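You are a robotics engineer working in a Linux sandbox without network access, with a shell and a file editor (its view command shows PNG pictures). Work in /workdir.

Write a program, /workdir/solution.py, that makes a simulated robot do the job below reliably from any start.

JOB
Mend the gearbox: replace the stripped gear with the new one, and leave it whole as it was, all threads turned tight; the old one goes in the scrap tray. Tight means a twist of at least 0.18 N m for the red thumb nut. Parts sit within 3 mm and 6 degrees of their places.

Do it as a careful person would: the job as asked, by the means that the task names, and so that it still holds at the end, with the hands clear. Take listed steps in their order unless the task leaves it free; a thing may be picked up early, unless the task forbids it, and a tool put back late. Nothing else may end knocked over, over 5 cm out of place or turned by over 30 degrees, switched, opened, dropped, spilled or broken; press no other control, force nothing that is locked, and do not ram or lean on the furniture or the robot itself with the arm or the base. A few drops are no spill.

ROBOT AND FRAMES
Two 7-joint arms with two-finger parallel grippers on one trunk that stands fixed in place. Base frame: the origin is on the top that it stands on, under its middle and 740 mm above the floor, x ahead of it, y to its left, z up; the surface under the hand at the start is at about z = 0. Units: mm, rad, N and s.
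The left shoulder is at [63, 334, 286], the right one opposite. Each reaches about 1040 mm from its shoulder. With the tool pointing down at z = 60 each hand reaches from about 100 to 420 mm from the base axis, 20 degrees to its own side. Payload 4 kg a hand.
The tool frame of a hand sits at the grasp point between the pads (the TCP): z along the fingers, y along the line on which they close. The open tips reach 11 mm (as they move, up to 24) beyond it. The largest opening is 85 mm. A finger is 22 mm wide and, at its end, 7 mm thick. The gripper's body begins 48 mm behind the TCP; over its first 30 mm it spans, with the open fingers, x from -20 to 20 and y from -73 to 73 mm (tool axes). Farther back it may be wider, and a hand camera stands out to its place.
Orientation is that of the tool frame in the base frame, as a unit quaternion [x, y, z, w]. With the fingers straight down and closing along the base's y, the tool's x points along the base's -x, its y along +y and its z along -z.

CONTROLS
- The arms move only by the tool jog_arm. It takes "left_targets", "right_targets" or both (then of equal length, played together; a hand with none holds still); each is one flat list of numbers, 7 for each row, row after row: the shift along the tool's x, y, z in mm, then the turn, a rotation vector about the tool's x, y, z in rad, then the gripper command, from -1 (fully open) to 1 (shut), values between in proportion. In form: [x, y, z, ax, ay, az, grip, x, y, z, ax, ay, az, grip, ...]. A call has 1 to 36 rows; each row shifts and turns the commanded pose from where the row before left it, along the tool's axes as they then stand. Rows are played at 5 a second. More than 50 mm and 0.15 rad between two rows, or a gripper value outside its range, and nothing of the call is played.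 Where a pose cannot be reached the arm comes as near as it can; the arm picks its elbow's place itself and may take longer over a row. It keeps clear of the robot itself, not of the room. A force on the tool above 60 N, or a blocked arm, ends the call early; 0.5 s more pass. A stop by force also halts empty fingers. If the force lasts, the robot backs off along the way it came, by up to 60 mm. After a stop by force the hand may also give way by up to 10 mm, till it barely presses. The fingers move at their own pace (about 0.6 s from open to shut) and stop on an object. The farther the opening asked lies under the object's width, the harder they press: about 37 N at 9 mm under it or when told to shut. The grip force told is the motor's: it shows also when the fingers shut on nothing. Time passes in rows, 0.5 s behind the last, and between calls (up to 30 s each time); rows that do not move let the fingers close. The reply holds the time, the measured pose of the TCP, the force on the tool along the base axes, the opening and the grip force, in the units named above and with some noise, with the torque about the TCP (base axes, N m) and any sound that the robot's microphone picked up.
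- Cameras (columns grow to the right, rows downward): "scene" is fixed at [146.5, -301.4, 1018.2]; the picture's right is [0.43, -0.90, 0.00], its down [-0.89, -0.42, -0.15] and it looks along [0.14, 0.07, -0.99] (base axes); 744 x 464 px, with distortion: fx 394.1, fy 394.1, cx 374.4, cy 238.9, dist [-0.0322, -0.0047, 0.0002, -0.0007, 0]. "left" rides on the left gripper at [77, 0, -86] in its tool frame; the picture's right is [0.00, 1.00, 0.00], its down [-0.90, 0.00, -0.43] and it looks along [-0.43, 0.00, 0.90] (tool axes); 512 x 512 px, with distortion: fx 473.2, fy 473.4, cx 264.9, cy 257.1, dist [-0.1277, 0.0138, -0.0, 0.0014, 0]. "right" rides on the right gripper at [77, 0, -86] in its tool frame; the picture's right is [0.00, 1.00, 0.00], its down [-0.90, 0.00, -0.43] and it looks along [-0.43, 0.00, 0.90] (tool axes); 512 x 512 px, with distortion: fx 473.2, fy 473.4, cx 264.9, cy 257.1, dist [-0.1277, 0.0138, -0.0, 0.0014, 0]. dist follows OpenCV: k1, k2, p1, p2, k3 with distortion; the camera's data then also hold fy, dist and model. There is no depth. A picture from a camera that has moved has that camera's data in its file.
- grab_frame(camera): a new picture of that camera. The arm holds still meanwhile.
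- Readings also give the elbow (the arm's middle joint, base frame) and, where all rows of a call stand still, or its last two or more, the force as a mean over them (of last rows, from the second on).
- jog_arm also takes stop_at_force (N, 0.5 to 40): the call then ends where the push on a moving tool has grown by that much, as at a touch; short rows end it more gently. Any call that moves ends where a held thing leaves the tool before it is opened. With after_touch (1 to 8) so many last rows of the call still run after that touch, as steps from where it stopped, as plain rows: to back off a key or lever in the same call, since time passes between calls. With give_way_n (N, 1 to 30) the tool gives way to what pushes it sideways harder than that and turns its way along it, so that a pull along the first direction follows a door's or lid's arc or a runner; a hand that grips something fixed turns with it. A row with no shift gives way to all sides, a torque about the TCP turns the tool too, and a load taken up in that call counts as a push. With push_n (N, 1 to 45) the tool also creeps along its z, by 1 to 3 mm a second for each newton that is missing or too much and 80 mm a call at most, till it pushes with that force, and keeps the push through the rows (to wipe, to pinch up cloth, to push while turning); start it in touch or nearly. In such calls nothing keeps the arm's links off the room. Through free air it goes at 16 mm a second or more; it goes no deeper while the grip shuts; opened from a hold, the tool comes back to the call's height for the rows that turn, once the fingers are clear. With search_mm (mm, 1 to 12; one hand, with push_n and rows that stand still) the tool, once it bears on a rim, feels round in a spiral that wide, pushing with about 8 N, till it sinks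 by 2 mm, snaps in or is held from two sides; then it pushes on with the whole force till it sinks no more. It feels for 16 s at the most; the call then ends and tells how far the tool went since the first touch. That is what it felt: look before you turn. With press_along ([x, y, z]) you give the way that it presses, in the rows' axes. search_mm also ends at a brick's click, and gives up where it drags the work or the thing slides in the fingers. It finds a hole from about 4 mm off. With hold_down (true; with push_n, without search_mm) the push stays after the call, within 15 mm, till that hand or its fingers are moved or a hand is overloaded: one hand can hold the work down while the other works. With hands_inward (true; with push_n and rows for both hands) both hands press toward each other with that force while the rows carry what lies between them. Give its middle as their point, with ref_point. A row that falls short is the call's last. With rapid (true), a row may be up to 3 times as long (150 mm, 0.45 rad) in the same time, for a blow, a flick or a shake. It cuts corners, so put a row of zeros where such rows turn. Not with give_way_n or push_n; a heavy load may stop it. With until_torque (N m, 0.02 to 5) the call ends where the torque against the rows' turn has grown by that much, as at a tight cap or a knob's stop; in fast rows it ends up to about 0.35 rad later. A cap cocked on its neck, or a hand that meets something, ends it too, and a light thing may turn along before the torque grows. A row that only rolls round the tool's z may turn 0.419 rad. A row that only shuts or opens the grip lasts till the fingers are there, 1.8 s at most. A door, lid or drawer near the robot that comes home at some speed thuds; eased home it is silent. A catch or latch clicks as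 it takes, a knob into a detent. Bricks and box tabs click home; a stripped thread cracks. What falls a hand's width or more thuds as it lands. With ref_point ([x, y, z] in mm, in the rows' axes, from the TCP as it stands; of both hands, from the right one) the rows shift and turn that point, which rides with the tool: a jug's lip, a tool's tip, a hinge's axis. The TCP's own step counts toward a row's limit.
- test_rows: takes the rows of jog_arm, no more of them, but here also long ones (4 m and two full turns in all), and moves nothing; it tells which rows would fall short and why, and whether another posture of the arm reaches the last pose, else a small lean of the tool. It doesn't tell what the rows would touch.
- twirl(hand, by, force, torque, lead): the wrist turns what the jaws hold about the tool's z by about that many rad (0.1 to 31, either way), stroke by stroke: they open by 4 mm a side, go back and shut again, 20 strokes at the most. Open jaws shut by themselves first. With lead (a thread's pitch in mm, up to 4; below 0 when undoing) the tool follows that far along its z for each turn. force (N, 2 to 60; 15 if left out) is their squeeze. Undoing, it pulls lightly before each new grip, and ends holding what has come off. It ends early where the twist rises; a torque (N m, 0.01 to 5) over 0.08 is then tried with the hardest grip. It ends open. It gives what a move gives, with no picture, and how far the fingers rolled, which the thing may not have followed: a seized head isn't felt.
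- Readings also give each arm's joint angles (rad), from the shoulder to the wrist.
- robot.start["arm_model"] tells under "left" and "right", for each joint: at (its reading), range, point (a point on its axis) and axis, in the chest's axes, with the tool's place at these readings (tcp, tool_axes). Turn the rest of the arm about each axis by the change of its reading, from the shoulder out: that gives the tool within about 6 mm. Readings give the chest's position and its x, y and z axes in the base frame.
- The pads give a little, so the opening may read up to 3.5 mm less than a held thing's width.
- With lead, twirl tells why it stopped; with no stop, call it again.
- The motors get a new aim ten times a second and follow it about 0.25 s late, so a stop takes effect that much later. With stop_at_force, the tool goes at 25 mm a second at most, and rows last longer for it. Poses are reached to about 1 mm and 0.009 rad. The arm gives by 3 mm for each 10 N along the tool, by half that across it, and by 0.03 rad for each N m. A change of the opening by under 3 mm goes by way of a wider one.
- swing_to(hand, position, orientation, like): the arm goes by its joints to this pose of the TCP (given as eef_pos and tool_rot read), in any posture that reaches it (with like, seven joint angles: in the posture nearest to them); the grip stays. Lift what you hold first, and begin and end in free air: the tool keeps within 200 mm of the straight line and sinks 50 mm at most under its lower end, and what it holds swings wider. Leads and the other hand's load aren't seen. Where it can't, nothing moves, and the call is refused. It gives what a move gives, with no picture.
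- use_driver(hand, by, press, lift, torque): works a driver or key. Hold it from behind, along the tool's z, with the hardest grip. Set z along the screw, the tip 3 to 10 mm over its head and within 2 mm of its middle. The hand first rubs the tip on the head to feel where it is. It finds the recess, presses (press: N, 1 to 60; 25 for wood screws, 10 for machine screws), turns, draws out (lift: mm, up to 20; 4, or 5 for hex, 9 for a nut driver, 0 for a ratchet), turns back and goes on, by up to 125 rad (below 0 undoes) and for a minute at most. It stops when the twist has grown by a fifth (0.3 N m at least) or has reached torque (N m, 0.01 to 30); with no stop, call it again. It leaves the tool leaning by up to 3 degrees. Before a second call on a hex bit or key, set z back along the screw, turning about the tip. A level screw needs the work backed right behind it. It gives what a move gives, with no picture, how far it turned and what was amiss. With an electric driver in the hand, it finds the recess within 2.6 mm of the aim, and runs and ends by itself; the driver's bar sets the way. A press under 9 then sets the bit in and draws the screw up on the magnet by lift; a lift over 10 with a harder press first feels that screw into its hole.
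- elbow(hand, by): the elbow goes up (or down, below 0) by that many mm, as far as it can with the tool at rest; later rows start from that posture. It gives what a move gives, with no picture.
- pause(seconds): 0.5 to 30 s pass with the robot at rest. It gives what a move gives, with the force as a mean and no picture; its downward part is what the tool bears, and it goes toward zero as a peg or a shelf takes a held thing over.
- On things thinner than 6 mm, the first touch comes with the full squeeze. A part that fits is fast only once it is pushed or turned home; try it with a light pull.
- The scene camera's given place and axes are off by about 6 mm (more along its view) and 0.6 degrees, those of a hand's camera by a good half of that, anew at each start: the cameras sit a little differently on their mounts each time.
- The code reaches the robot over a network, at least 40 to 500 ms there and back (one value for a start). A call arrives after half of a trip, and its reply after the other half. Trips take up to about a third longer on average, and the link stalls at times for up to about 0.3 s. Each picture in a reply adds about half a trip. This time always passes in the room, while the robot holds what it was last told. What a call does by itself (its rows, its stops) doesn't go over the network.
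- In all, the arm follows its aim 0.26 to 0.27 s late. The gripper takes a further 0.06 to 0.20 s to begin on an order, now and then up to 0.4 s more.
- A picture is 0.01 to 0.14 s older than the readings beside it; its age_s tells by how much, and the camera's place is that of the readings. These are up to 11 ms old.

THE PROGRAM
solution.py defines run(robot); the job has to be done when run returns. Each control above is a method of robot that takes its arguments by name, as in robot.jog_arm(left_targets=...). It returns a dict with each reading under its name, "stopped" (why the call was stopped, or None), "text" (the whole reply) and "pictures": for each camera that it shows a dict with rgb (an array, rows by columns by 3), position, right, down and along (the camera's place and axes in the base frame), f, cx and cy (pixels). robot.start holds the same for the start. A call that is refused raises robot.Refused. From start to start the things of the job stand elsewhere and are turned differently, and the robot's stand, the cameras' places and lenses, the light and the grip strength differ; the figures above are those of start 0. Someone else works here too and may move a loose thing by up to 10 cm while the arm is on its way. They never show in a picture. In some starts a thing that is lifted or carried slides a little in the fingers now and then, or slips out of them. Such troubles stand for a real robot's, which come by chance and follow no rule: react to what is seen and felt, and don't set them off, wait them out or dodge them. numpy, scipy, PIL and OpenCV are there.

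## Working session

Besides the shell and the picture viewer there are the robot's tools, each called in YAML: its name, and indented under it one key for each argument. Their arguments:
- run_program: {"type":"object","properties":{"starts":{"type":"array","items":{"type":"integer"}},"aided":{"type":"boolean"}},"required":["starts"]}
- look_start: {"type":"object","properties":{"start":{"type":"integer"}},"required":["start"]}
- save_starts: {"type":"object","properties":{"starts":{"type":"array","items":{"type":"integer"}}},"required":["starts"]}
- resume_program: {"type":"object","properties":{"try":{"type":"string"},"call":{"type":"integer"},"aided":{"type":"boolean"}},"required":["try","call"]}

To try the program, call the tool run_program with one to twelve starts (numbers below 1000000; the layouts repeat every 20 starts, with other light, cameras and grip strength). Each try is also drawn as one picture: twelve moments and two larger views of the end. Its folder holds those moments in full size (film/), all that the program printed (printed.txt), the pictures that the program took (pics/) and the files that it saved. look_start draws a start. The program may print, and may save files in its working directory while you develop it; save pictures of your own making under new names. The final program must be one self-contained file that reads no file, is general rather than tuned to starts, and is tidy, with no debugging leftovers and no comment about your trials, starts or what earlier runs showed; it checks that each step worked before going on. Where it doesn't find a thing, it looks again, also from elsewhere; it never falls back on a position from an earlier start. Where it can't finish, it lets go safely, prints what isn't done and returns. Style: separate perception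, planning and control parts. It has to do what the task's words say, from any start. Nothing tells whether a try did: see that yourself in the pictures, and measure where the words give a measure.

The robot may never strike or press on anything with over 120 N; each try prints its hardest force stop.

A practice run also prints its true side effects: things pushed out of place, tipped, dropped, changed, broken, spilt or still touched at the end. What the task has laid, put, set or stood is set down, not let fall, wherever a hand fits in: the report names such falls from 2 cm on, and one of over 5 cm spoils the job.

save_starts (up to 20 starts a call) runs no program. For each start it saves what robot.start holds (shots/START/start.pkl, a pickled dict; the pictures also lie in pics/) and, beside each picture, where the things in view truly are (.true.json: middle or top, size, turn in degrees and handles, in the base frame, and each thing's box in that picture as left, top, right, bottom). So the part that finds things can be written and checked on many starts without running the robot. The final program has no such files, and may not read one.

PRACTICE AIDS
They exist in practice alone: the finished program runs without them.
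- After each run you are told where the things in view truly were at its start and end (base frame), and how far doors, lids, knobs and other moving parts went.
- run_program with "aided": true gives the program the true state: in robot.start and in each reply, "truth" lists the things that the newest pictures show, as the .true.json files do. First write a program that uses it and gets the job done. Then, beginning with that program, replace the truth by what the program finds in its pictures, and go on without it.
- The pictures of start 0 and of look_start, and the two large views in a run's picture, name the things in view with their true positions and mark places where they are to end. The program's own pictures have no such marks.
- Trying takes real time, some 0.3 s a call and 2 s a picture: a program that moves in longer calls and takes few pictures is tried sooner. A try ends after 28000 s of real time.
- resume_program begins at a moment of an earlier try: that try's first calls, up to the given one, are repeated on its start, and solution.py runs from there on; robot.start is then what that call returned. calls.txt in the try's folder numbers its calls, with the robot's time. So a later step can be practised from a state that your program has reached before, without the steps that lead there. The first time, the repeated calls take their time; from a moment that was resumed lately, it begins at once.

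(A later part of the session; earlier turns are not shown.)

```bash
cd /workdir; sed -n 230,600p src/40_job.py
```

```text
        arrived = hand.feel_to(option.stance, 5)
        if arrived:
            hand.set_opening(0)
        if not arrived or not 0.9 * width - 1.5 < hand.width < width + 2.5:
            part.not_at += [part.pose[:3, 3]] if part.place == "astray" else []
            part.place = "seat" if part.place == "seat" else "lost"
            hand.set_opening(width + JAW_PLAY)
            hand.move(option.hover)
            raise Retry(f"the fingers did not get hold of the {part.name}")
        hand.hold = Hold(part, np.linalg.inv(hand.pose) @ part.pose, width, option.stance[4])
        hand.hold.pose[1, 3] = 0
        part.place, part.not_at = "hand", []

    @staticmethod
    def lift(hand, stance):
        if not hand.feel_to(stance, 14):
            raise Retry(f"the {hand.hold.part.name} did not come up: {hand.stopped}")

    @staticmethod
    def see_hold(hand):
        """The load's pose in the tool frame as the camera shows it, or None."""
        view, kind = hand.look(), hand.hold.part.kind
        pose = measure(view, kind, hand.load_pose, 4, least=0.45 if kind is COVER else 0.62)
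        return None if pose is None else np.linalg.inv(hand.pose) @ pose

    def check_hold(self, hand):
        """Makes sure that the load has not slid in the fingers."""
        hold, seen = hand.hold, self.see_hold(hand)
        if seen is not None:
            change = np.linalg.inv(hold.pose) @ seen
            turned = abs(yaw_of(change)) if hold.part.kind is COVER else 0
            if hold.seen and hold.part.setbacks < 3 and (np.linalg.norm(change[:3, 3]) > 1.2 or turned > 0.012):
                raise Retry(f"the {hold.part.name} slid in the fingers")
            hold.pose = seen

    @staticmethod
    def let_go(hand, place, rise_to):
        hold, pose = hand.hold, hand.load_pose
        part, hand.hold = hold.part, None
        floors = {"table": 0, "tray": TRAY_FLOOR, "seat": part.seat[2, 3]}
        if place in floors and tilt_of(pose) < STANDING:
            part.pose, part.place = upright(*pose[:2, 3], floors[place], yaw_of(pose)), place
        else:
            part.pose, part.place = pose, "lost"
        hand.set_opening(hold.width + JAW_PLAY)
        hand.move(raised(hand.stance, 10), at_height(hand.stance, max(rise_to, hand.stance[2] + 10)))

    def set_down(self, hand, option, place):
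        """Lowers the load from over its spot till it touches, lets go, and sees that it stands there."""
        part = hand.hold.part
        hand.move(raised(option.stance, 45 if place == "tray" else 35))
        if hand.feel_to(raised(option.stance, 5), 4):
            hand.feel_to(raised(option.stance, -7), 2.5, step=0.7)
        if hand.stance[2] > option.stance[2] + 11:
            if place == "table":
                self.bench.strays.append(Solid(upright(*hand.load_pose[:2, 3]), TRAVEL_FLOOR, part.kind.radius))
            hand.move(option.hover)
            raise Retry(f"something is in the way of the {part.name}")
        self.let_go(hand, place, option.hover[2])
        if part.place != "lost":
            self.scout.sight(hand, part, 8)

    def park(self, hand, lean, arms=(), accept=None):
        """Sets the load down on free table that is handy for this and any further arms."""
        options = parkings(self.bench, [hand.arm, *arms], hand.hold, lean, accept)
        self.set_down(hand, self.mover.go(hand, options), "table")

    def go_to_tray(self, hand):
        self.mover.make_way(hand, self.bench.tray[:3, 3])
        return self.mover.go(hand, (option for spot in tray_spots(self.bench.tray) for option in
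                                    settings(self.bench, hand.arm, hand.hold, hand.hold.lean, spot)[:4]))

    def scrap(self, hand):
        """Lays the load in the tray; before and after, it sees that the tray is still there."""
        part, option = hand.hold.part, self.go_to_tray(hand)
        if not shows_tray(hand.look(), self.bench.tray):
            self.scout.find_tray_again()
            option = self.go_to_tray(hand)
        self.set_down(hand, option, "tray")
        if not shows_tray(hand.look(), self.bench.tray):
            self.scout.find_tray_again()
            if Solid(self.bench.tray, 0, half=(TRAY[0] / 2, TRAY[1] / 2)).flat_distance(part.pose[:3, 3]) > -25:
                part.place = "lost"

    def put_aside(self, hand):
        """Frees a hand after a step went wrong: parks what it still holds, if that comes away."""
        lowest = carried(hand.load_pose, hand.hold.part.kind.rims(12))[:, 2].min()
        clear = raised(hand.stance, max(STUD_TOP + 14 - lowest, 1))
        if hand.holding and (hand.feel_to(clear, 20) or not hand.stopped):
            self.park(hand, hand.hold.lean)
        else:
            self.let_go(hand, "lost", clear[2] + 20)

    def turn_over(self, part):
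        """Turns a fallen part towards upright, by picking it up with one lean and setting it down with another."""
        ways = [(hand, side_grips(self.bench, hand.arm, part)) for hand in self.mover.hands]
        for hand, options in sorted((way for way in ways if way[1]), key=lambda way: way[1][0].cost):
            self.mover.make_way(hand, part.pose[:3, 3])
            width = 2 * part.kind.radius
            option = self.mover.try_to_go(hand, options, width + JAW_PLAY)
            if option is not None:
                self.close_on(hand, part, option, width, part.kind.reach + 18)
                self.lift(hand, option.hover)
                return self.park(hand, option.turn_to)
        part.not_at.append(part.pose[:3, 3])
        part.place = "lost"
        raise Retry(f"no hand can take hold of the fallen {part.name}")

    def insert(self, hand):
        """Lines the load up with its shaft or studs, lowers it onto its seat, and coaxes it where it catches."""
        hold, part = hand.hold, hand.hold.part
        option = self.mover.go(hand, placings(self.bench, hand.arm, hold))
        self.check_hold(hand)
        option = nearest(placings(self.bench, hand.arm, hold), option)
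        hand.align(raised(option.hover, -11))
        for attempt in range(4):
            hand.feel_to(at_height(hand.stance, option.stance[2] - 3), 6, step=1.5)
            hand.settle()
            pose = hand.load_pose
            aside, short = np.linalg.norm(pose[:2, 3] - part.seat[:2, 3]), pose[2, 3] - part.seat[2, 3]
            if aside > 6 or short < 1.5 or attempt == 3:
                break
            if attempt == 1 and part.kind is not COVER:
                hand.press([hand.stance] * 2, 8, search_mm=4)
            else:
                hand.press(jiggle(hand.arm, hold, upright(*pose[:3, 3], yaw_of(pose))), 4)
        if aside > 6 or short >= 1.5:
            raise Retry(f"the {part.name} stopped {short:.1f} mm short of its seat")
        self.let_go(hand, "seat", option.hover[2])
        self.scout.sight(hand, part, 3)


class Threader:
    """Undoes and tightens the thumb nuts, in strokes of the wrist."""

    TIGHT, ENOUGH = 0.29, 0.21      # N m: the twist aimed at, and the least that does if the fingers slip

    def __init__(self, handler):
        self.handler, self.mover, self.bench = handler, handler.mover, handler.bench

    def approach(self, hand, nut, lean):
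        """Takes the hand over the stud. Gives that option, and the span of headings that the robot confirms."""
        span = turning_span(self.bench, hand.arm, nut, lean)
        options = [Option(nut_stance(nut, heading, lean, nut.turned), 36) for heading in span.mean() + np.array([0, 0.3, -0.3])]
        option = self.mover.go(hand, options, NUT.grip_width + JAW_PLAY)
        middle, ends = option.stance[3], []
        for end in span:
            for share in (1, 0.85, 0.7, 0.55, 0.4, 0.2, 0):
                headings = [middle, *arc(middle, middle + (end - middle) * share, lean)]
                path = [nut_stance(nut, heading, lean, THREAD) for heading in headings]
                if hand.can_follow(path) and hand.can_follow([raised(stance, option.rise) for stance in path]):
                    break
            ends.append(middle + (end - middle) * (1 if share == 1 else 0.9 * share))
        if ends[1] - ends[0] < 0.5:
            raise Retry("the hand has no room to turn the nut")
        return option, ends

    @staticmethod
    def regrip(hand, heading):
        nut, lean, gap = hand.hold.part, hand.hold.lean, NUT.grip_width + JAW_PLAY
        back = [nut_stance(nut, step, lean, nut.turned) for step in arc(hand.stance[3], heading, lean)]
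        if not hand.play([(hand.stance, gap)] + hand.steps(back, gap) + [(back[-1], 0)]):
            raise Retry(f"the fingers did not get hold of the nut: {hand.stopped}")

    @staticmethod
    def turn(hand, end, **options):
        """Turns the held nut along its thread to this heading."""
        nut, lean, start = hand.hold.part, hand.hold.lean, hand.stance[3]
        hand.move(*[nut_stance(nut, heading, lean, nut.turned + heading - start) for heading in arc(start, end, lean)], **options)
        nut.turned += hand.stance[3] - start

    @staticmethod
    def is_attached(hand):
        """Tries the held nut with a light pull."""
        start = hand.stance
        attached = not hand.feel_to(raised(start, 7), 4, step=1.0)
        if attached:
            hand.move(start)
        return attached

    def unscrew(self, hand, nut):
        nut.turned = (nut.pose[2, 3] - nut.seat[2, 3]) / PITCH * TURN
        option, (low, high) = self.approach(hand, nut, nut_lean(self.bench, hand.arm, nut))
        self.handler.close_on(hand, nut, option, NUT.grip_width, NUT.height)
        while nut.turned < THREAD - 8 or self.is_attached(hand):
            if nut.turned > 2.5 * THREAD:
                raise Retry("the nut does not come off")
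            self.regrip(hand, low)
            self.turn(hand, high)
        self.handler.lift(hand, at_height(hand.stance, option.hover[2]))

    def start_thread(self, hand, low, high):
        """Sets the held nut on its stud and turns it under a light push till a pull shows that it has taken."""
        hold = hand.hold

        def carrying(heading, height):
            return stance_with(hold.pose[:3, 3], (*hold.part.seat[:2, 3], height), heading, hold.lean)

        hand.align(carrying(high, STUD_TOP + 8))
        if hand.feel_to(carrying(high, STUD_TOP - 6), 3, step=0.7):
            raise Retry("the nut did not meet its stud")
        height = hand.load_pose[2, 3] - 1.5
        for _ in range(int(2.5 * TURN / (high - low)) + 1):
            headings = np.linspace(high, low, int((high - low) / 0.135) + 2)
            hand.move(carrying(high, height))
            hand.move(*[carrying(heading, height - (high - heading) / TURN * PITCH) for heading in headings[1:]], until_torque=0.15)
            hold.part.turned = THREAD - (high - hand.stance[3])
            hand.move(raised(hand.stance, 1.5))
            if self.is_attached(hand):
                return
            hand.move(*[carrying(heading, STUD_TOP + 5) for heading in headings[::-1]])
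        raise Retry("the nut did not take the thread")

    def tighten(self, hand, low, high):
        """Turns on in small steps till the twist is high enough. Gives the most that was felt."""
        start, most = min((low + high) / 2 + 0.5, high), 0.0
        self.regrip(hand, start)
        for heading in np.arange(start, max(start - 1.0, low), -0.05)[1:]:
            self.turn(hand, heading)
            most = max(most, hand.twist(hand.hold.part.seat[:3, 3]))
            if most >= self.TIGHT:
                break
        return most

    def screw_on(self, hand):
        nut, lean = hand.hold.part, hand.hold.lean
        nut.turned = 0.0
        option, (low, high) = self.approach(hand, nut, lean)
        hand.move(*[raised(nut_stance(nut, heading, lean), option.rise) for heading in arc(hand.stance[3], high, lean)])
        self.handler.check_hold(hand)
        self.start_thread(hand, low, high)
        twists = [0.0]
        while twists[-1] < self.TIGHT and sum(twist >= self.ENOUGH for twist in twists) < 2:
            if nut.turned < -THREAD:
                raise Retry("the nut does not get tight")
            if twists[-1] < 0.1:
                self.regrip(hand, high)
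                self.turn(hand, low, until_torque=0.12)
            if hand.stopped or twists[-1] >= 0.1 or nut.turned < -TURN:
                twists.append(self.tighten(hand, low, high))
        if nut.turned > 1.5 * TURN:
            raise Retry("the nut got tight before it reached the cover")
        self.handler.let_go(hand, "seat", option.hover[2])


class Job:
    """The order of the work, and what to do next for a part after whatever has happened to it."""

    MOST_SETBACKS = 10

    def __init__(self, robot):
        self.mover = Mover(robot)
        self.hands, self.bench = self.mover.hands, self.mover.bench
        self.scout = Scout(robot, self.mover)
        self.handler = Handler(self.mover, self.scout)
        self.threader = Threader(self.handler)
        self.steps_left = None

    def transfer(self, part, goal):
        """Moves a standing part to its goal; or to the table, for a new grip, if no one grip serves both ends."""
        bench, main = self.bench, self.hands[0]
        if part.kind is NUT and part.on_axis:
            self.mover.make_way(main, part.pose[:3, 3])
            self.threader.unscrew(main, part)
            return self.handler.park(main, main.hold.lean)
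        takers = {hand: leans_for(bench, hand.arm, part, part.pose) for hand in self.hands[:1 if part.on_axis else 2]}
        givers = {hand: leans_at_goal(bench, hand.arm, part, goal) for hand in self.hands[:1 if goal == "seat" else 2]}
        direct = {hand: takers[hand] & givers[hand] for hand in takers if hand in givers}
        hand, leans = next((way for way in chain(direct.items(), takers.items()) if way[1]), (None, None))
        giver = next((giver for giver in givers if givers[giver]), None)
        if hand is None or giver is None:
            part.not_at.append(part.pose[:3, 3])
            part.place = "seat" if part.place == "seat" else "lost"
            raise Retry(f"no hand can bring the {part.name} to the {goal}")
        self.mover.make_way(hand, part.pose[:3, 3], bench.box[:3, 3] if hand is main else part.pose[:3, 3])
        self.handler.pick_up(hand, part, sorted(leans))
        if goal == "table":
            self.handler.park(hand, hand.hold.lean, [] if hand is main else [main.arm])
        elif not direct.get(hand):
            self.handler.park(hand, hand.hold.lean, [giver.arm],
                              lambda spot: leans_for(bench, giver.arm, part, spot) & givers[giver])
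        elif goal == "tray":
            self.handler.scrap(hand)
        elif part.kind is NUT:
            self.threader.screw_on(hand)
        else:
            self.handler.insert(hand)

    def advance(self, part, goal):
        if part.place == "hand":
            self.handler.put_aside(next(hand for hand in self.hands if hand.hold))
        elif part.place == "lost":
            self.scout.find(part)
        elif tilt_of(part.pose) > STANDING:
            self.handler.turn_over(part)
        else:
            self.transfer(part, "table" if part.place == "astray" else goal)

    def bring(self, part, goal):
        part.setbacks = 0
        for _ in range(4 * self.MOST_SETBACKS):
            try:
                self.advance(part, goal)
            except Retry as trouble:
                print(f"Trying again: {trouble}.")
                part.setbacks += 1
            if part.place == goal:
                return
            if part.setbacks > self.MOST_SETBACKS:
                break
        raise Stuck(f"the {part.name} could not be brought to the {goal}")

    def survey(self):
        for _ in range(3):
            try:
                return self.scout.survey()
            except Retry as trouble:
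                print(f"Trying again: {trouble}.")
        raise Stuck("the bench could not be surveyed")

    def mend(self):
        self.survey()
        part = self.bench.part
        nuts = [nut for nut in self.bench.parts if nut.kind is NUT]
        off = nuts + [part(kind) for kind in (COVER, LONG_SLEEVE, SHORT_SLEEVE, ORANGE_GEAR, GREEN_GEAR)]
        on = [part(kind) for kind in (NEW_GEAR, GREEN_GEAR, ORANGE_GEAR, LONG_SLEEVE, SHORT_SLEEVE, COVER)] + nuts
        self.steps_left = [(item, "table") for item in off] + [(part(OLD_GEAR), "tray")] + [(item, "seat") for item in on]
        while self.steps_left:
            self.bring(*self.steps_left[0])
            self.steps_left.pop(0)

    def withdraw(self):
        """Sets down whatever a hand still holds, and takes both hands up and away."""
        for hand in self.hands:
            for _ in range(3):
                with suppress(Retry):
                    if hand.hold:
                        self.handler.put_aside(hand)
            with suppress(Retry):
                if hand.hold:
                    hand.feel_to(at_height(hand.stance, 0), 3, step=2.0)
                    self.handler.let_go(hand, "lost", hand.stance[2] + 80)
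                self.mover.rest(hand)

    def report(self):
        if self.steps_left is None:
            print("Not done: the gearbox was left untouched.")
        elif self.steps_left:
            print("Not done: " + ", ".join(f"{part.name} to the {goal}" for part, goal in self.steps_left) + ".")
        else:
            print("Done: the new gear is in, the nuts are tight, and the stripped gear is in the scrap tray.")


def run(robot):
    job = Job(robot)
    try:
        job.mend()
    except Exception as trouble:
        print(f"Giving up: {trouble!r}.")
    job.withdraw()
    job.report()
```

```bash
cd /workdir; cat src/10_views.py src/11_fit.py
```

```text
# ======================================================================================================
# Perception
# ======================================================================================================

class Camera:
    """What is learnt about a camera: how it really sits on its mount, and its colour cast."""

    TABLE_TINT = np.array([-0.20, 0.0, 0.17])

    def __init__(self):
        self.mount = np.eye(4)
        self.calibrated = False
        self.casts = []

    def gains(self, rgb):
        """The factors that take out of a picture the cast that the blue table shows."""
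        coarse = np.log(cv2.blur(rgb, (5, 5))[::4, ::4] + 1.0)
        tint = coarse - coarse[..., 1:2]
        table = (np.abs(tint - self.TABLE_TINT).max(axis=2) < 0.12) & (coarse[..., 1] > np.log(40))
        if table.mean() > 0.2:
            self.casts.append(np.median(tint[table], axis=0) - self.TABLE_TINT)
        cast = np.median(self.casts, axis=0) if self.casts else np.zeros(3)
        return np.exp(-cast).astype(np.float32)


def camera_pose(picture):
    """Where a picture is said to be taken from."""
    axes = np.column_stack([picture["right"], picture["down"], picture["along"]])
    return rigid(picture["position"], Rotation.from_matrix(axes).as_rotvec())


class View:
    """A picture with the place that it was taken from."""

    def __init__(self, picture, camera, tool=None, opening=None):
        self.camera, self.tool, self.opening = camera, tool, opening
        self.rgb, self.gains = picture["rgb"], camera.gains(picture["rgb"])
        self.given = camera_pose(picture)
        self.matrix = np.array([[picture["f"], 0, picture["cx"]], [0, picture["fy"], picture["cy"]], [0, 0, 1]])
        self.distortion = np.array(picture["dist"], float)
        self.size = np.array(self.rgb.shape[1::-1])
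        self._masks = {}

    @property
    def image(self):
        return self.rgb * self.gains

    @property
    def pose(self):
        return self.given @ self.camera.mount

    @property
    def eye(self):
        return self.pose[:3, 3]

    @lru_cache(maxsize=2)
    def slopes(self):
        """How the logarithm of each colour changes from column to column, and from row to row."""
        levels = np.log(cv2.GaussianBlur(self.image, (0, 0), 0.8) + 20)
        free = ~self.mask("fingers")[..., None]
        return cv2.Sobel(levels, -1, 1, 0, scale=1 / 8) * free, cv2.Sobel(levels, -1, 0, 1, scale=1 / 8) * free

    def project(self, points, pose=None):
        """The pixels of points; those well out of view come out far outside the picture."""
        pose = self.pose if pose is None else pose
        local = (np.asarray(points, float) - pose[:3, 3]) @ pose[:3, :3]
        depth = np.maximum(local[..., 2], 1.0)
        x, y = local[..., 0] / depth, local[..., 1] / depth
        k1, k2, p1, p2, k3 = self.distortion
        r2 = x * x + y * y
        near = np.minimum(r2, 1.6)
        radial = 1 + near * (k1 + near * (k2 + near * k3))
        pixels = np.stack([x * radial + 2 * p1 * x * y + p2 * (r2 + 2 * x * x),
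                           y * radial + 2 * p2 * x * y + p1 * (r2 + 2 * y * y)], axis=-1)
        pixels = pixels * self.matrix.diagonal()[:2] + self.matrix[:2, 2]
        return np.where(((local[..., 2] > 1) & (r2 < 4))[..., None], pixels, -1e4)

    def on_plane(self, pixels, z):
        """The points at height z that the pixels show."""
        flat = cv2.undistortPoints(np.reshape(pixels, (-1, 1, 2)).astype(float), self.matrix, self.distortion)[:, 0]
        rays = np.column_stack([flat, np.ones(len(flat))]) @ self.pose[:3, :3].T
        return self.eye + rays * ((z - self.eye[2]) / np.minimum(rays[:, 2], -1e-3))[:, None]

    def scale_at(self, point):
        """Pixels to the mm."""
        return self.matrix[0, 0] / max((np.asarray(point) - self.eye) @ self.pose[:3, 2], 1.0)

    def inside(self, pixels, border=0):
        return np.all((pixels >= border) & (pixels <= self.size - 1 - border), axis=-1)

    def at(self, mask, points):
        """A mask's values at points of the room; False out of view."""
        pixels = self.project(points)
        inside = self.inside(pixels)
        columns, rows = np.moveaxis(np.where(inside[..., None], pixels, 0).round().astype(int), -1, 0)
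        return inside & mask[rows, columns].astype(bool)

    def drawn(self, *bodies):
        """The mask of convex bodies, each given by points."""
        mask = np.zeros(self.rgb.shape[:2], np.uint8)
        for points in bodies:
            pixels = self.project(points)
            pixels = pixels[pixels[:, 0] > -1e4]
            if len(pixels) > 2:
                cv2.fillConvexPoly(mask, cv2.convexHull((pixels * 16).round().astype(np.int32)), 1, shift=4)
        return mask.astype(bool)

    def mask(self, name):
        """The pixels of a colour that the fingers don't cover; or those that they do."""
        if name not in self._masks:
            if name != "fingers":
                self._masks[name] = colour_mask(self.image, name) & ~self.mask("fingers")
            else:
                bodies = [] if self.tool is None else finger_bodies(self.opening, 0.3 if self.camera.calibrated else 4)
                self._masks[name] = self.drawn(*(carried(self.tool, body) for body in bodies))
        return self._masks[name]

    def blobs(self, colour, least=12, besides=()):
        """The patches of a colour that the solids don't account for, each as the pixels of its outline."""
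        known = self.drawn(*(solid.corners() for solid in besides)).astype(np.uint8)
        square = np.ones((3, 3), np.uint8)
        mask = (self.mask(colour) & (cv2.dilate(known, square, iterations=2) == 0)).astype(np.uint8)
        mask = cv2.morphologyEx(cv2.morphologyEx(mask, cv2.MORPH_CLOSE, square), cv2.MORPH_OPEN, square)
        outlines, _ = cv2.findContours(mask, cv2.RETR_EXTERNAL, cv2.CHAIN_APPROX_NONE)
        return [outline[:, 0].astype(np.float32) for outline in outlines if cv2.contourArea(outline) >= least]


def colour_mask(image, colour):
    smooth = cv2.GaussianBlur(image, (0, 0), 1.5 if colour == "table" else 0.8)
    red, green, blue = np.moveaxis(np.log(smooth + 4), 2, 0)
    redness, yellowness, level = red - green, green - blue, smooth.max(axis=2)
    warmth = redness + yellowness
    if colour == "table":
        return (warmth < -0.16) & (warmth > -0.62) & (np.abs(yellowness - redness - 0.03) < 0.12) & (level > 38)
    if colour == "red":
        return (redness > 0.3 + np.maximum(2 * yellowness, -0.1)) & (level > 22)
    if colour == "orange":
        return (redness > 0.4 + 0.15 * np.maximum(yellowness, 0)) & (yellowness > 0.3 * redness - 0.1) & (level > 30)
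    if colour == "yellow":
        return (redness > 0.1) & (redness < 0.55) & (yellowness > 0.55) & (level > 40)
    if colour == "brass":
        return (redness > -0.1) & (redness < 0.4 + 0.15 * yellowness) & (yellowness > 0.2 + 0.4 * redness) & (level > 14)
    if colour == "green":
        return (yellowness - redness > 0.4) & (redness < -0.15) & (level > 14)
    if colour == "pale":
        return (warmth > -0.14) & (warmth < 0.36) & (np.abs(yellowness - redness) < 0.15) & (level > 0.8 * np.median(level) + 25 * (warmth > 0.12))
    if colour == "black":
        return (level < 0.5 * np.median(level)) & (np.abs(warmth) < 0.6) & (np.abs(yellowness - redness) < 0.3)
    raise ValueError(colour)


class Outline:
    """Edges of a part in its own frame, as short arcs: points and outward normals, each arcs x 5 x 3.
    Arcs with the same ring number belong to one edge, which blur may show a little wider or narrower."""

    ALONG = np.linspace(0.1, 0.9, 5)

    def __init__(self, points, normals, rings):
        self.points, self.normals, self.rings = points, normals, rings

    @classmethod
    def circle(cls, radius, z, arcs=12, middle=(0, 0)):
        angles = (np.arange(arcs)[:, None] + cls.ALONG) * TURN / arcs
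        normals = np.dstack([direction(angles), np.zeros_like(angles)])
        return cls(radius * normals + [*middle, z], normals, np.zeros(arcs, int))

    @classmethod
    def lines(cls, starts, ends, z):
        """Straight arcs between points given as complex numbers; the part lies on their left."""
        points = starts[:, None] + (ends - starts)[:, None] * cls.ALONG
        normals = (-1j * (ends - starts) / np.abs(ends - starts))[:, None] + 0 * points
        return cls(np.dstack([points.real, points.imag, np.full(points.shape, z)]),
                   np.dstack([normals.real, normals.imag, np.zeros(points.shape)]), np.zeros(len(starts), int))

    @classmethod
    def flanks(cls, teeth, phase, root, tip, z):
        """The flanks of teeth; root and tip are radius + 1j * half the tooth's width there."""
        turns = np.exp(1j * TURN * (np.arange(teeth) + phase) / teeth)
        return cls.lines(np.outer([np.conj(root), tip], turns).ravel(), np.outer([np.conj(tip), root], turns).ravel(), z)

    def __add__(self, other):
        return Outline(np.vstack([self.points, other.points]), np.vstack([self.normals, other.normals]),
                       np.append(self.rings, other.rings + self.rings.max(initial=-1) + 1))

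    def __getitem__(self, chosen):
        return Outline(self.points[chosen], self.normals[chosen], self.rings[chosen])

    def __len__(self):
        return len(self.rings)

    def shown(self, view, pose, solids=()):
        """The arcs that are in the picture and not behind the fingers or the solids."""
        points = carried(pose, self.points)
        seen = (view.inside(view.project(points), 4) & ~view.at(view.mask("fingers"), points)).all(axis=1)
        rays = view.eye - points[:, 2]
        rays = points[:, 2] + np.geomspace(2, 70, 16)[:, None, None] * rays / np.linalg.norm(rays, axis=1, keepdims=True)
        for solid in solids:
            seen &= solid.distance(rays).min(axis=0) > 0
        return self[seen]

    def pixels(self, view, pose):
        """Where the points show, their normals in the picture, and the pixels to the mm along those."""
        points, normals = carried(pose, self.points), self.normals @ pose[:3, :3].T
        pixels = view.project(points)
        along = view.project(points + 0.1 * np.cross(pose[:3, 2], normals)) - pixels
        across = np.stack([-along[..., 1], along[..., 0]], axis=-1)
        across /= np.linalg.norm(across, axis=-1, keepdims=True) + 1e-9
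        scale = 10 * np.sum((view.project(points + 0.1 * normals) - pixels) * across, axis=-1)
        return pixels, across * np.sign(scale)[..., None], np.abs(scale)


def outlines_of(kind):
    """The edges that tell where a part stands, and those that only tell how it is turned."""
    circle, (radius, _, top) = Outline.circle, kind.tiers[-1]
    if kind is NUT:
        return circle(3.2, top) + circle(4.75, top), None
    if kind is COVER:
        corners = np.array([-1 - 1j, 1 - 1j, 1 + 1j, -1 + 1j, -1 - 1j])
        corners = corners.real * PLATE[0] / 2 - KNOB + 1j * corners.imag * PLATE[1] / 2
        sides = [np.linspace(start, end, int(abs(end - start) / 12))[1:-1] for start, end in zip(corners, corners[1:])]
        sheet = [Outline.lines(side[:-1], side[1:], PLATE[2]) for side in sides]
        return circle(10.6, top - 0.9, 16) + circle(10.6, 11.5, 16) + circle(8, 5.4), sum(sheet[1:], sheet[0])
    if not kind.teeth:
        return circle(7.3, top) + circle(5.1, top) + circle(7.4, 0), None
    wheel = Outline.flanks(kind.teeth, 0.5, kind.radius - 4 + 2.15j, kind.radius - 0.4 + 0.9j, kind.tiers[0][2])
    if not kind.pinion:
        return wheel + circle(6.2, top), None
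    return wheel + circle(4.3, top), Outline.flanks(PINION_TEETH, 0, 9.8 + 1.25j, 12.5 + 0.3j, top)


def edge_contrast(view, pixels, normals):
    """How strongly the colour steps across each arc, for any number of sets of arcs."""
    flat = pixels.reshape(-1, pixels.shape[-3] * 5, 2).astype(np.float32)
    slopes = [cv2.remap(slope, flat[..., 0], flat[..., 1], cv2.INTER_LINEAR).reshape(*pixels.shape[:-1], 3)
              for slope in view.slopes()]
    return np.linalg.norm((slopes[0] * normals[..., :1] + slopes[1] * normals[..., 1:]).mean(axis=-2), axis=-1)


def search_outline(view, outline, pose, reach, turns=(0,), strong=0.15):
    """The pose, shifted by up to reach and turned by one of the turns, at which the outline lies best on edges."""
    step = max(0.5, 1 / view.scale_at(pose[:3, 3]))
    span = step * np.arange(-(reach // step), reach // step + 1)
    shifts = np.stack(np.meshgrid(span, span), axis=-1).reshape(-1, 2)
    shifts = shifts[np.linalg.norm(shifts, axis=1) <= reach] @ pose[:3, :2].T
    best, most = pose, -1
    for turn in turns:
        turned = pose @ upright(0, 0, 0, turn)
        points, normals = carried(turned, outline.points), outline.pixels(view, turned)[1]
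        for some in np.array_split(shifts, len(shifts) // 200 + 1):
            scores = np.tanh(edge_contrast(view, view.project(points + some[:, None, None]), normals) / strong).sum(axis=1)
            if scores.max() > most:
                best, most = rigid(some[np.argmax(scores)]) @ turned, scores.max()
    return best


def fit_outline(view, outline, pose, faint=0.02):
    """Shifts and turns the pose a little, so that the outline lies on the view's edges.
    Gives that pose and, for each arc, whether it then does."""
    spreads, widenings = np.array([2, 2, 0.05]), np.full(outline.rings.max() + 1, 0.2)
    values = np.zeros(3 + len(widenings))

    def pose_at(values):
        return pose @ upright(values[0], values[1], 0, values[2])

    for window in (3.0, 2.0, 1.5):
        pixels, normals, scale = outline.pixels(view, pose_at(values))
        scale = scale.mean(axis=1)
        offsets = np.linspace(-window, window, 25)[:, None] + values[3:][outline.rings] * scale
        contrast = edge_contrast(view, pixels + offsets[..., None, None] * normals, normals)
        peaks = (contrast[1:-1] > contrast[:-2]) & (contrast[1:-1] >= contrast[2:]) & (contrast[1:-1] > faint)
        appeal = peaks * contrast[1:-1] * np.hanning(31)[4:-4, None]
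        seen, found = offsets[np.argmax(appeal, axis=0) + 1, np.arange(len(outline))], peaks.any(axis=0)

        def errors(values):
            moved = view.project(carried(pose_at(values), outline.points)) - pixels
            misses = np.sum(moved * normals, axis=-1).mean(axis=1) + values[3:][outline.rings] * scale - seen
            return np.concatenate([misses * found, 0.3 * values[:3] / spreads, 0.8 * values[3:] / widenings])

        fit = least_squares(errors, values, loss="cauchy", f_scale=0.6, max_nfev=15, x_scale=[*spreads, *widenings])
        values = fit.x
    return pose_at(values), found & (np.abs(fit.fun[:len(outline)]) < 0.8)


def measure(view, kind, pose, reach, solids=(), swing=0.15, least=0.62):
    """The pose of a standing part within reach of the given pose, or None if less than the least share of its
    edges shows. The solids may hide some. A gear may be turned any way, a cover by up to swing."""
    body, detail = outlines_of(kind)

    def shown(outline, pose):
        return outline.shown(view, pose, [*solids, *kind.solids(pose)[:len(kind.tiers)]])

    def fitted(outline, pose, **options):
        arcs = shown(outline, pose)
        pose, on_edge = fit_outline(view, arcs, pose, **options) if len(arcs) > 5 else (None, [0])
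        return pose if np.mean(on_edge) >= least else None

    arcs = shown(body, pose)
    if len(arcs) < 6:
        return None
    turns = np.arange(-4, 5) * TURN / 9 / kind.teeth if kind.teeth else (0,)
    found = fitted(body, search_outline(view, arcs, pose, reach, turns))
    if found is None:
        return None
    pose = found if kind.teeth else pose @ upright(*(np.linalg.inv(pose) @ found)[:2, 3])
    if kind.pinion:
        count = kind.teeth // np.gcd(kind.teeth, PINION_TEETH)
        return search_outline(view, detail, pose, 0, (np.arange(count) - count // 2) * TURN / kind.teeth)
    if kind is COVER and swing:
        turned = search_outline(view, detail, pose, 0, np.arange(-swing, swing, 0.008), strong=0.04)
        turned = search_outline(view, detail, turned, 1.5, np.arange(-0.04, 0.041, 0.004), strong=0.04)
        turned = fitted(detail, turned, faint=0.006)
        return None if turned is None else pose @ upright(0, 0, 0, yaw_of(turned) - yaw_of(pose))
    return pose


def recognise(view, kind, pose, reach, solids=(), swing=0.15):
    """As measure, but the part's widest face must also show its colour; steel has none of its own."""
    pose = measure(view, kind, pose, reach, solids, swing)
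    if pose is None or kind is LONG_SLEEVE:
        return pose
    face = Outline.circle(0.75 * kind.radius + 0.6, max(kind.tiers)[2], 24)
    face = face.shown(view, pose, [*solids, *kind.solids(pose)[:len(kind.tiers)]])
    return pose if len(face) and view.at(view.mask(kind.colour), carried(pose, face.points)).mean() > 0.5 else None
```

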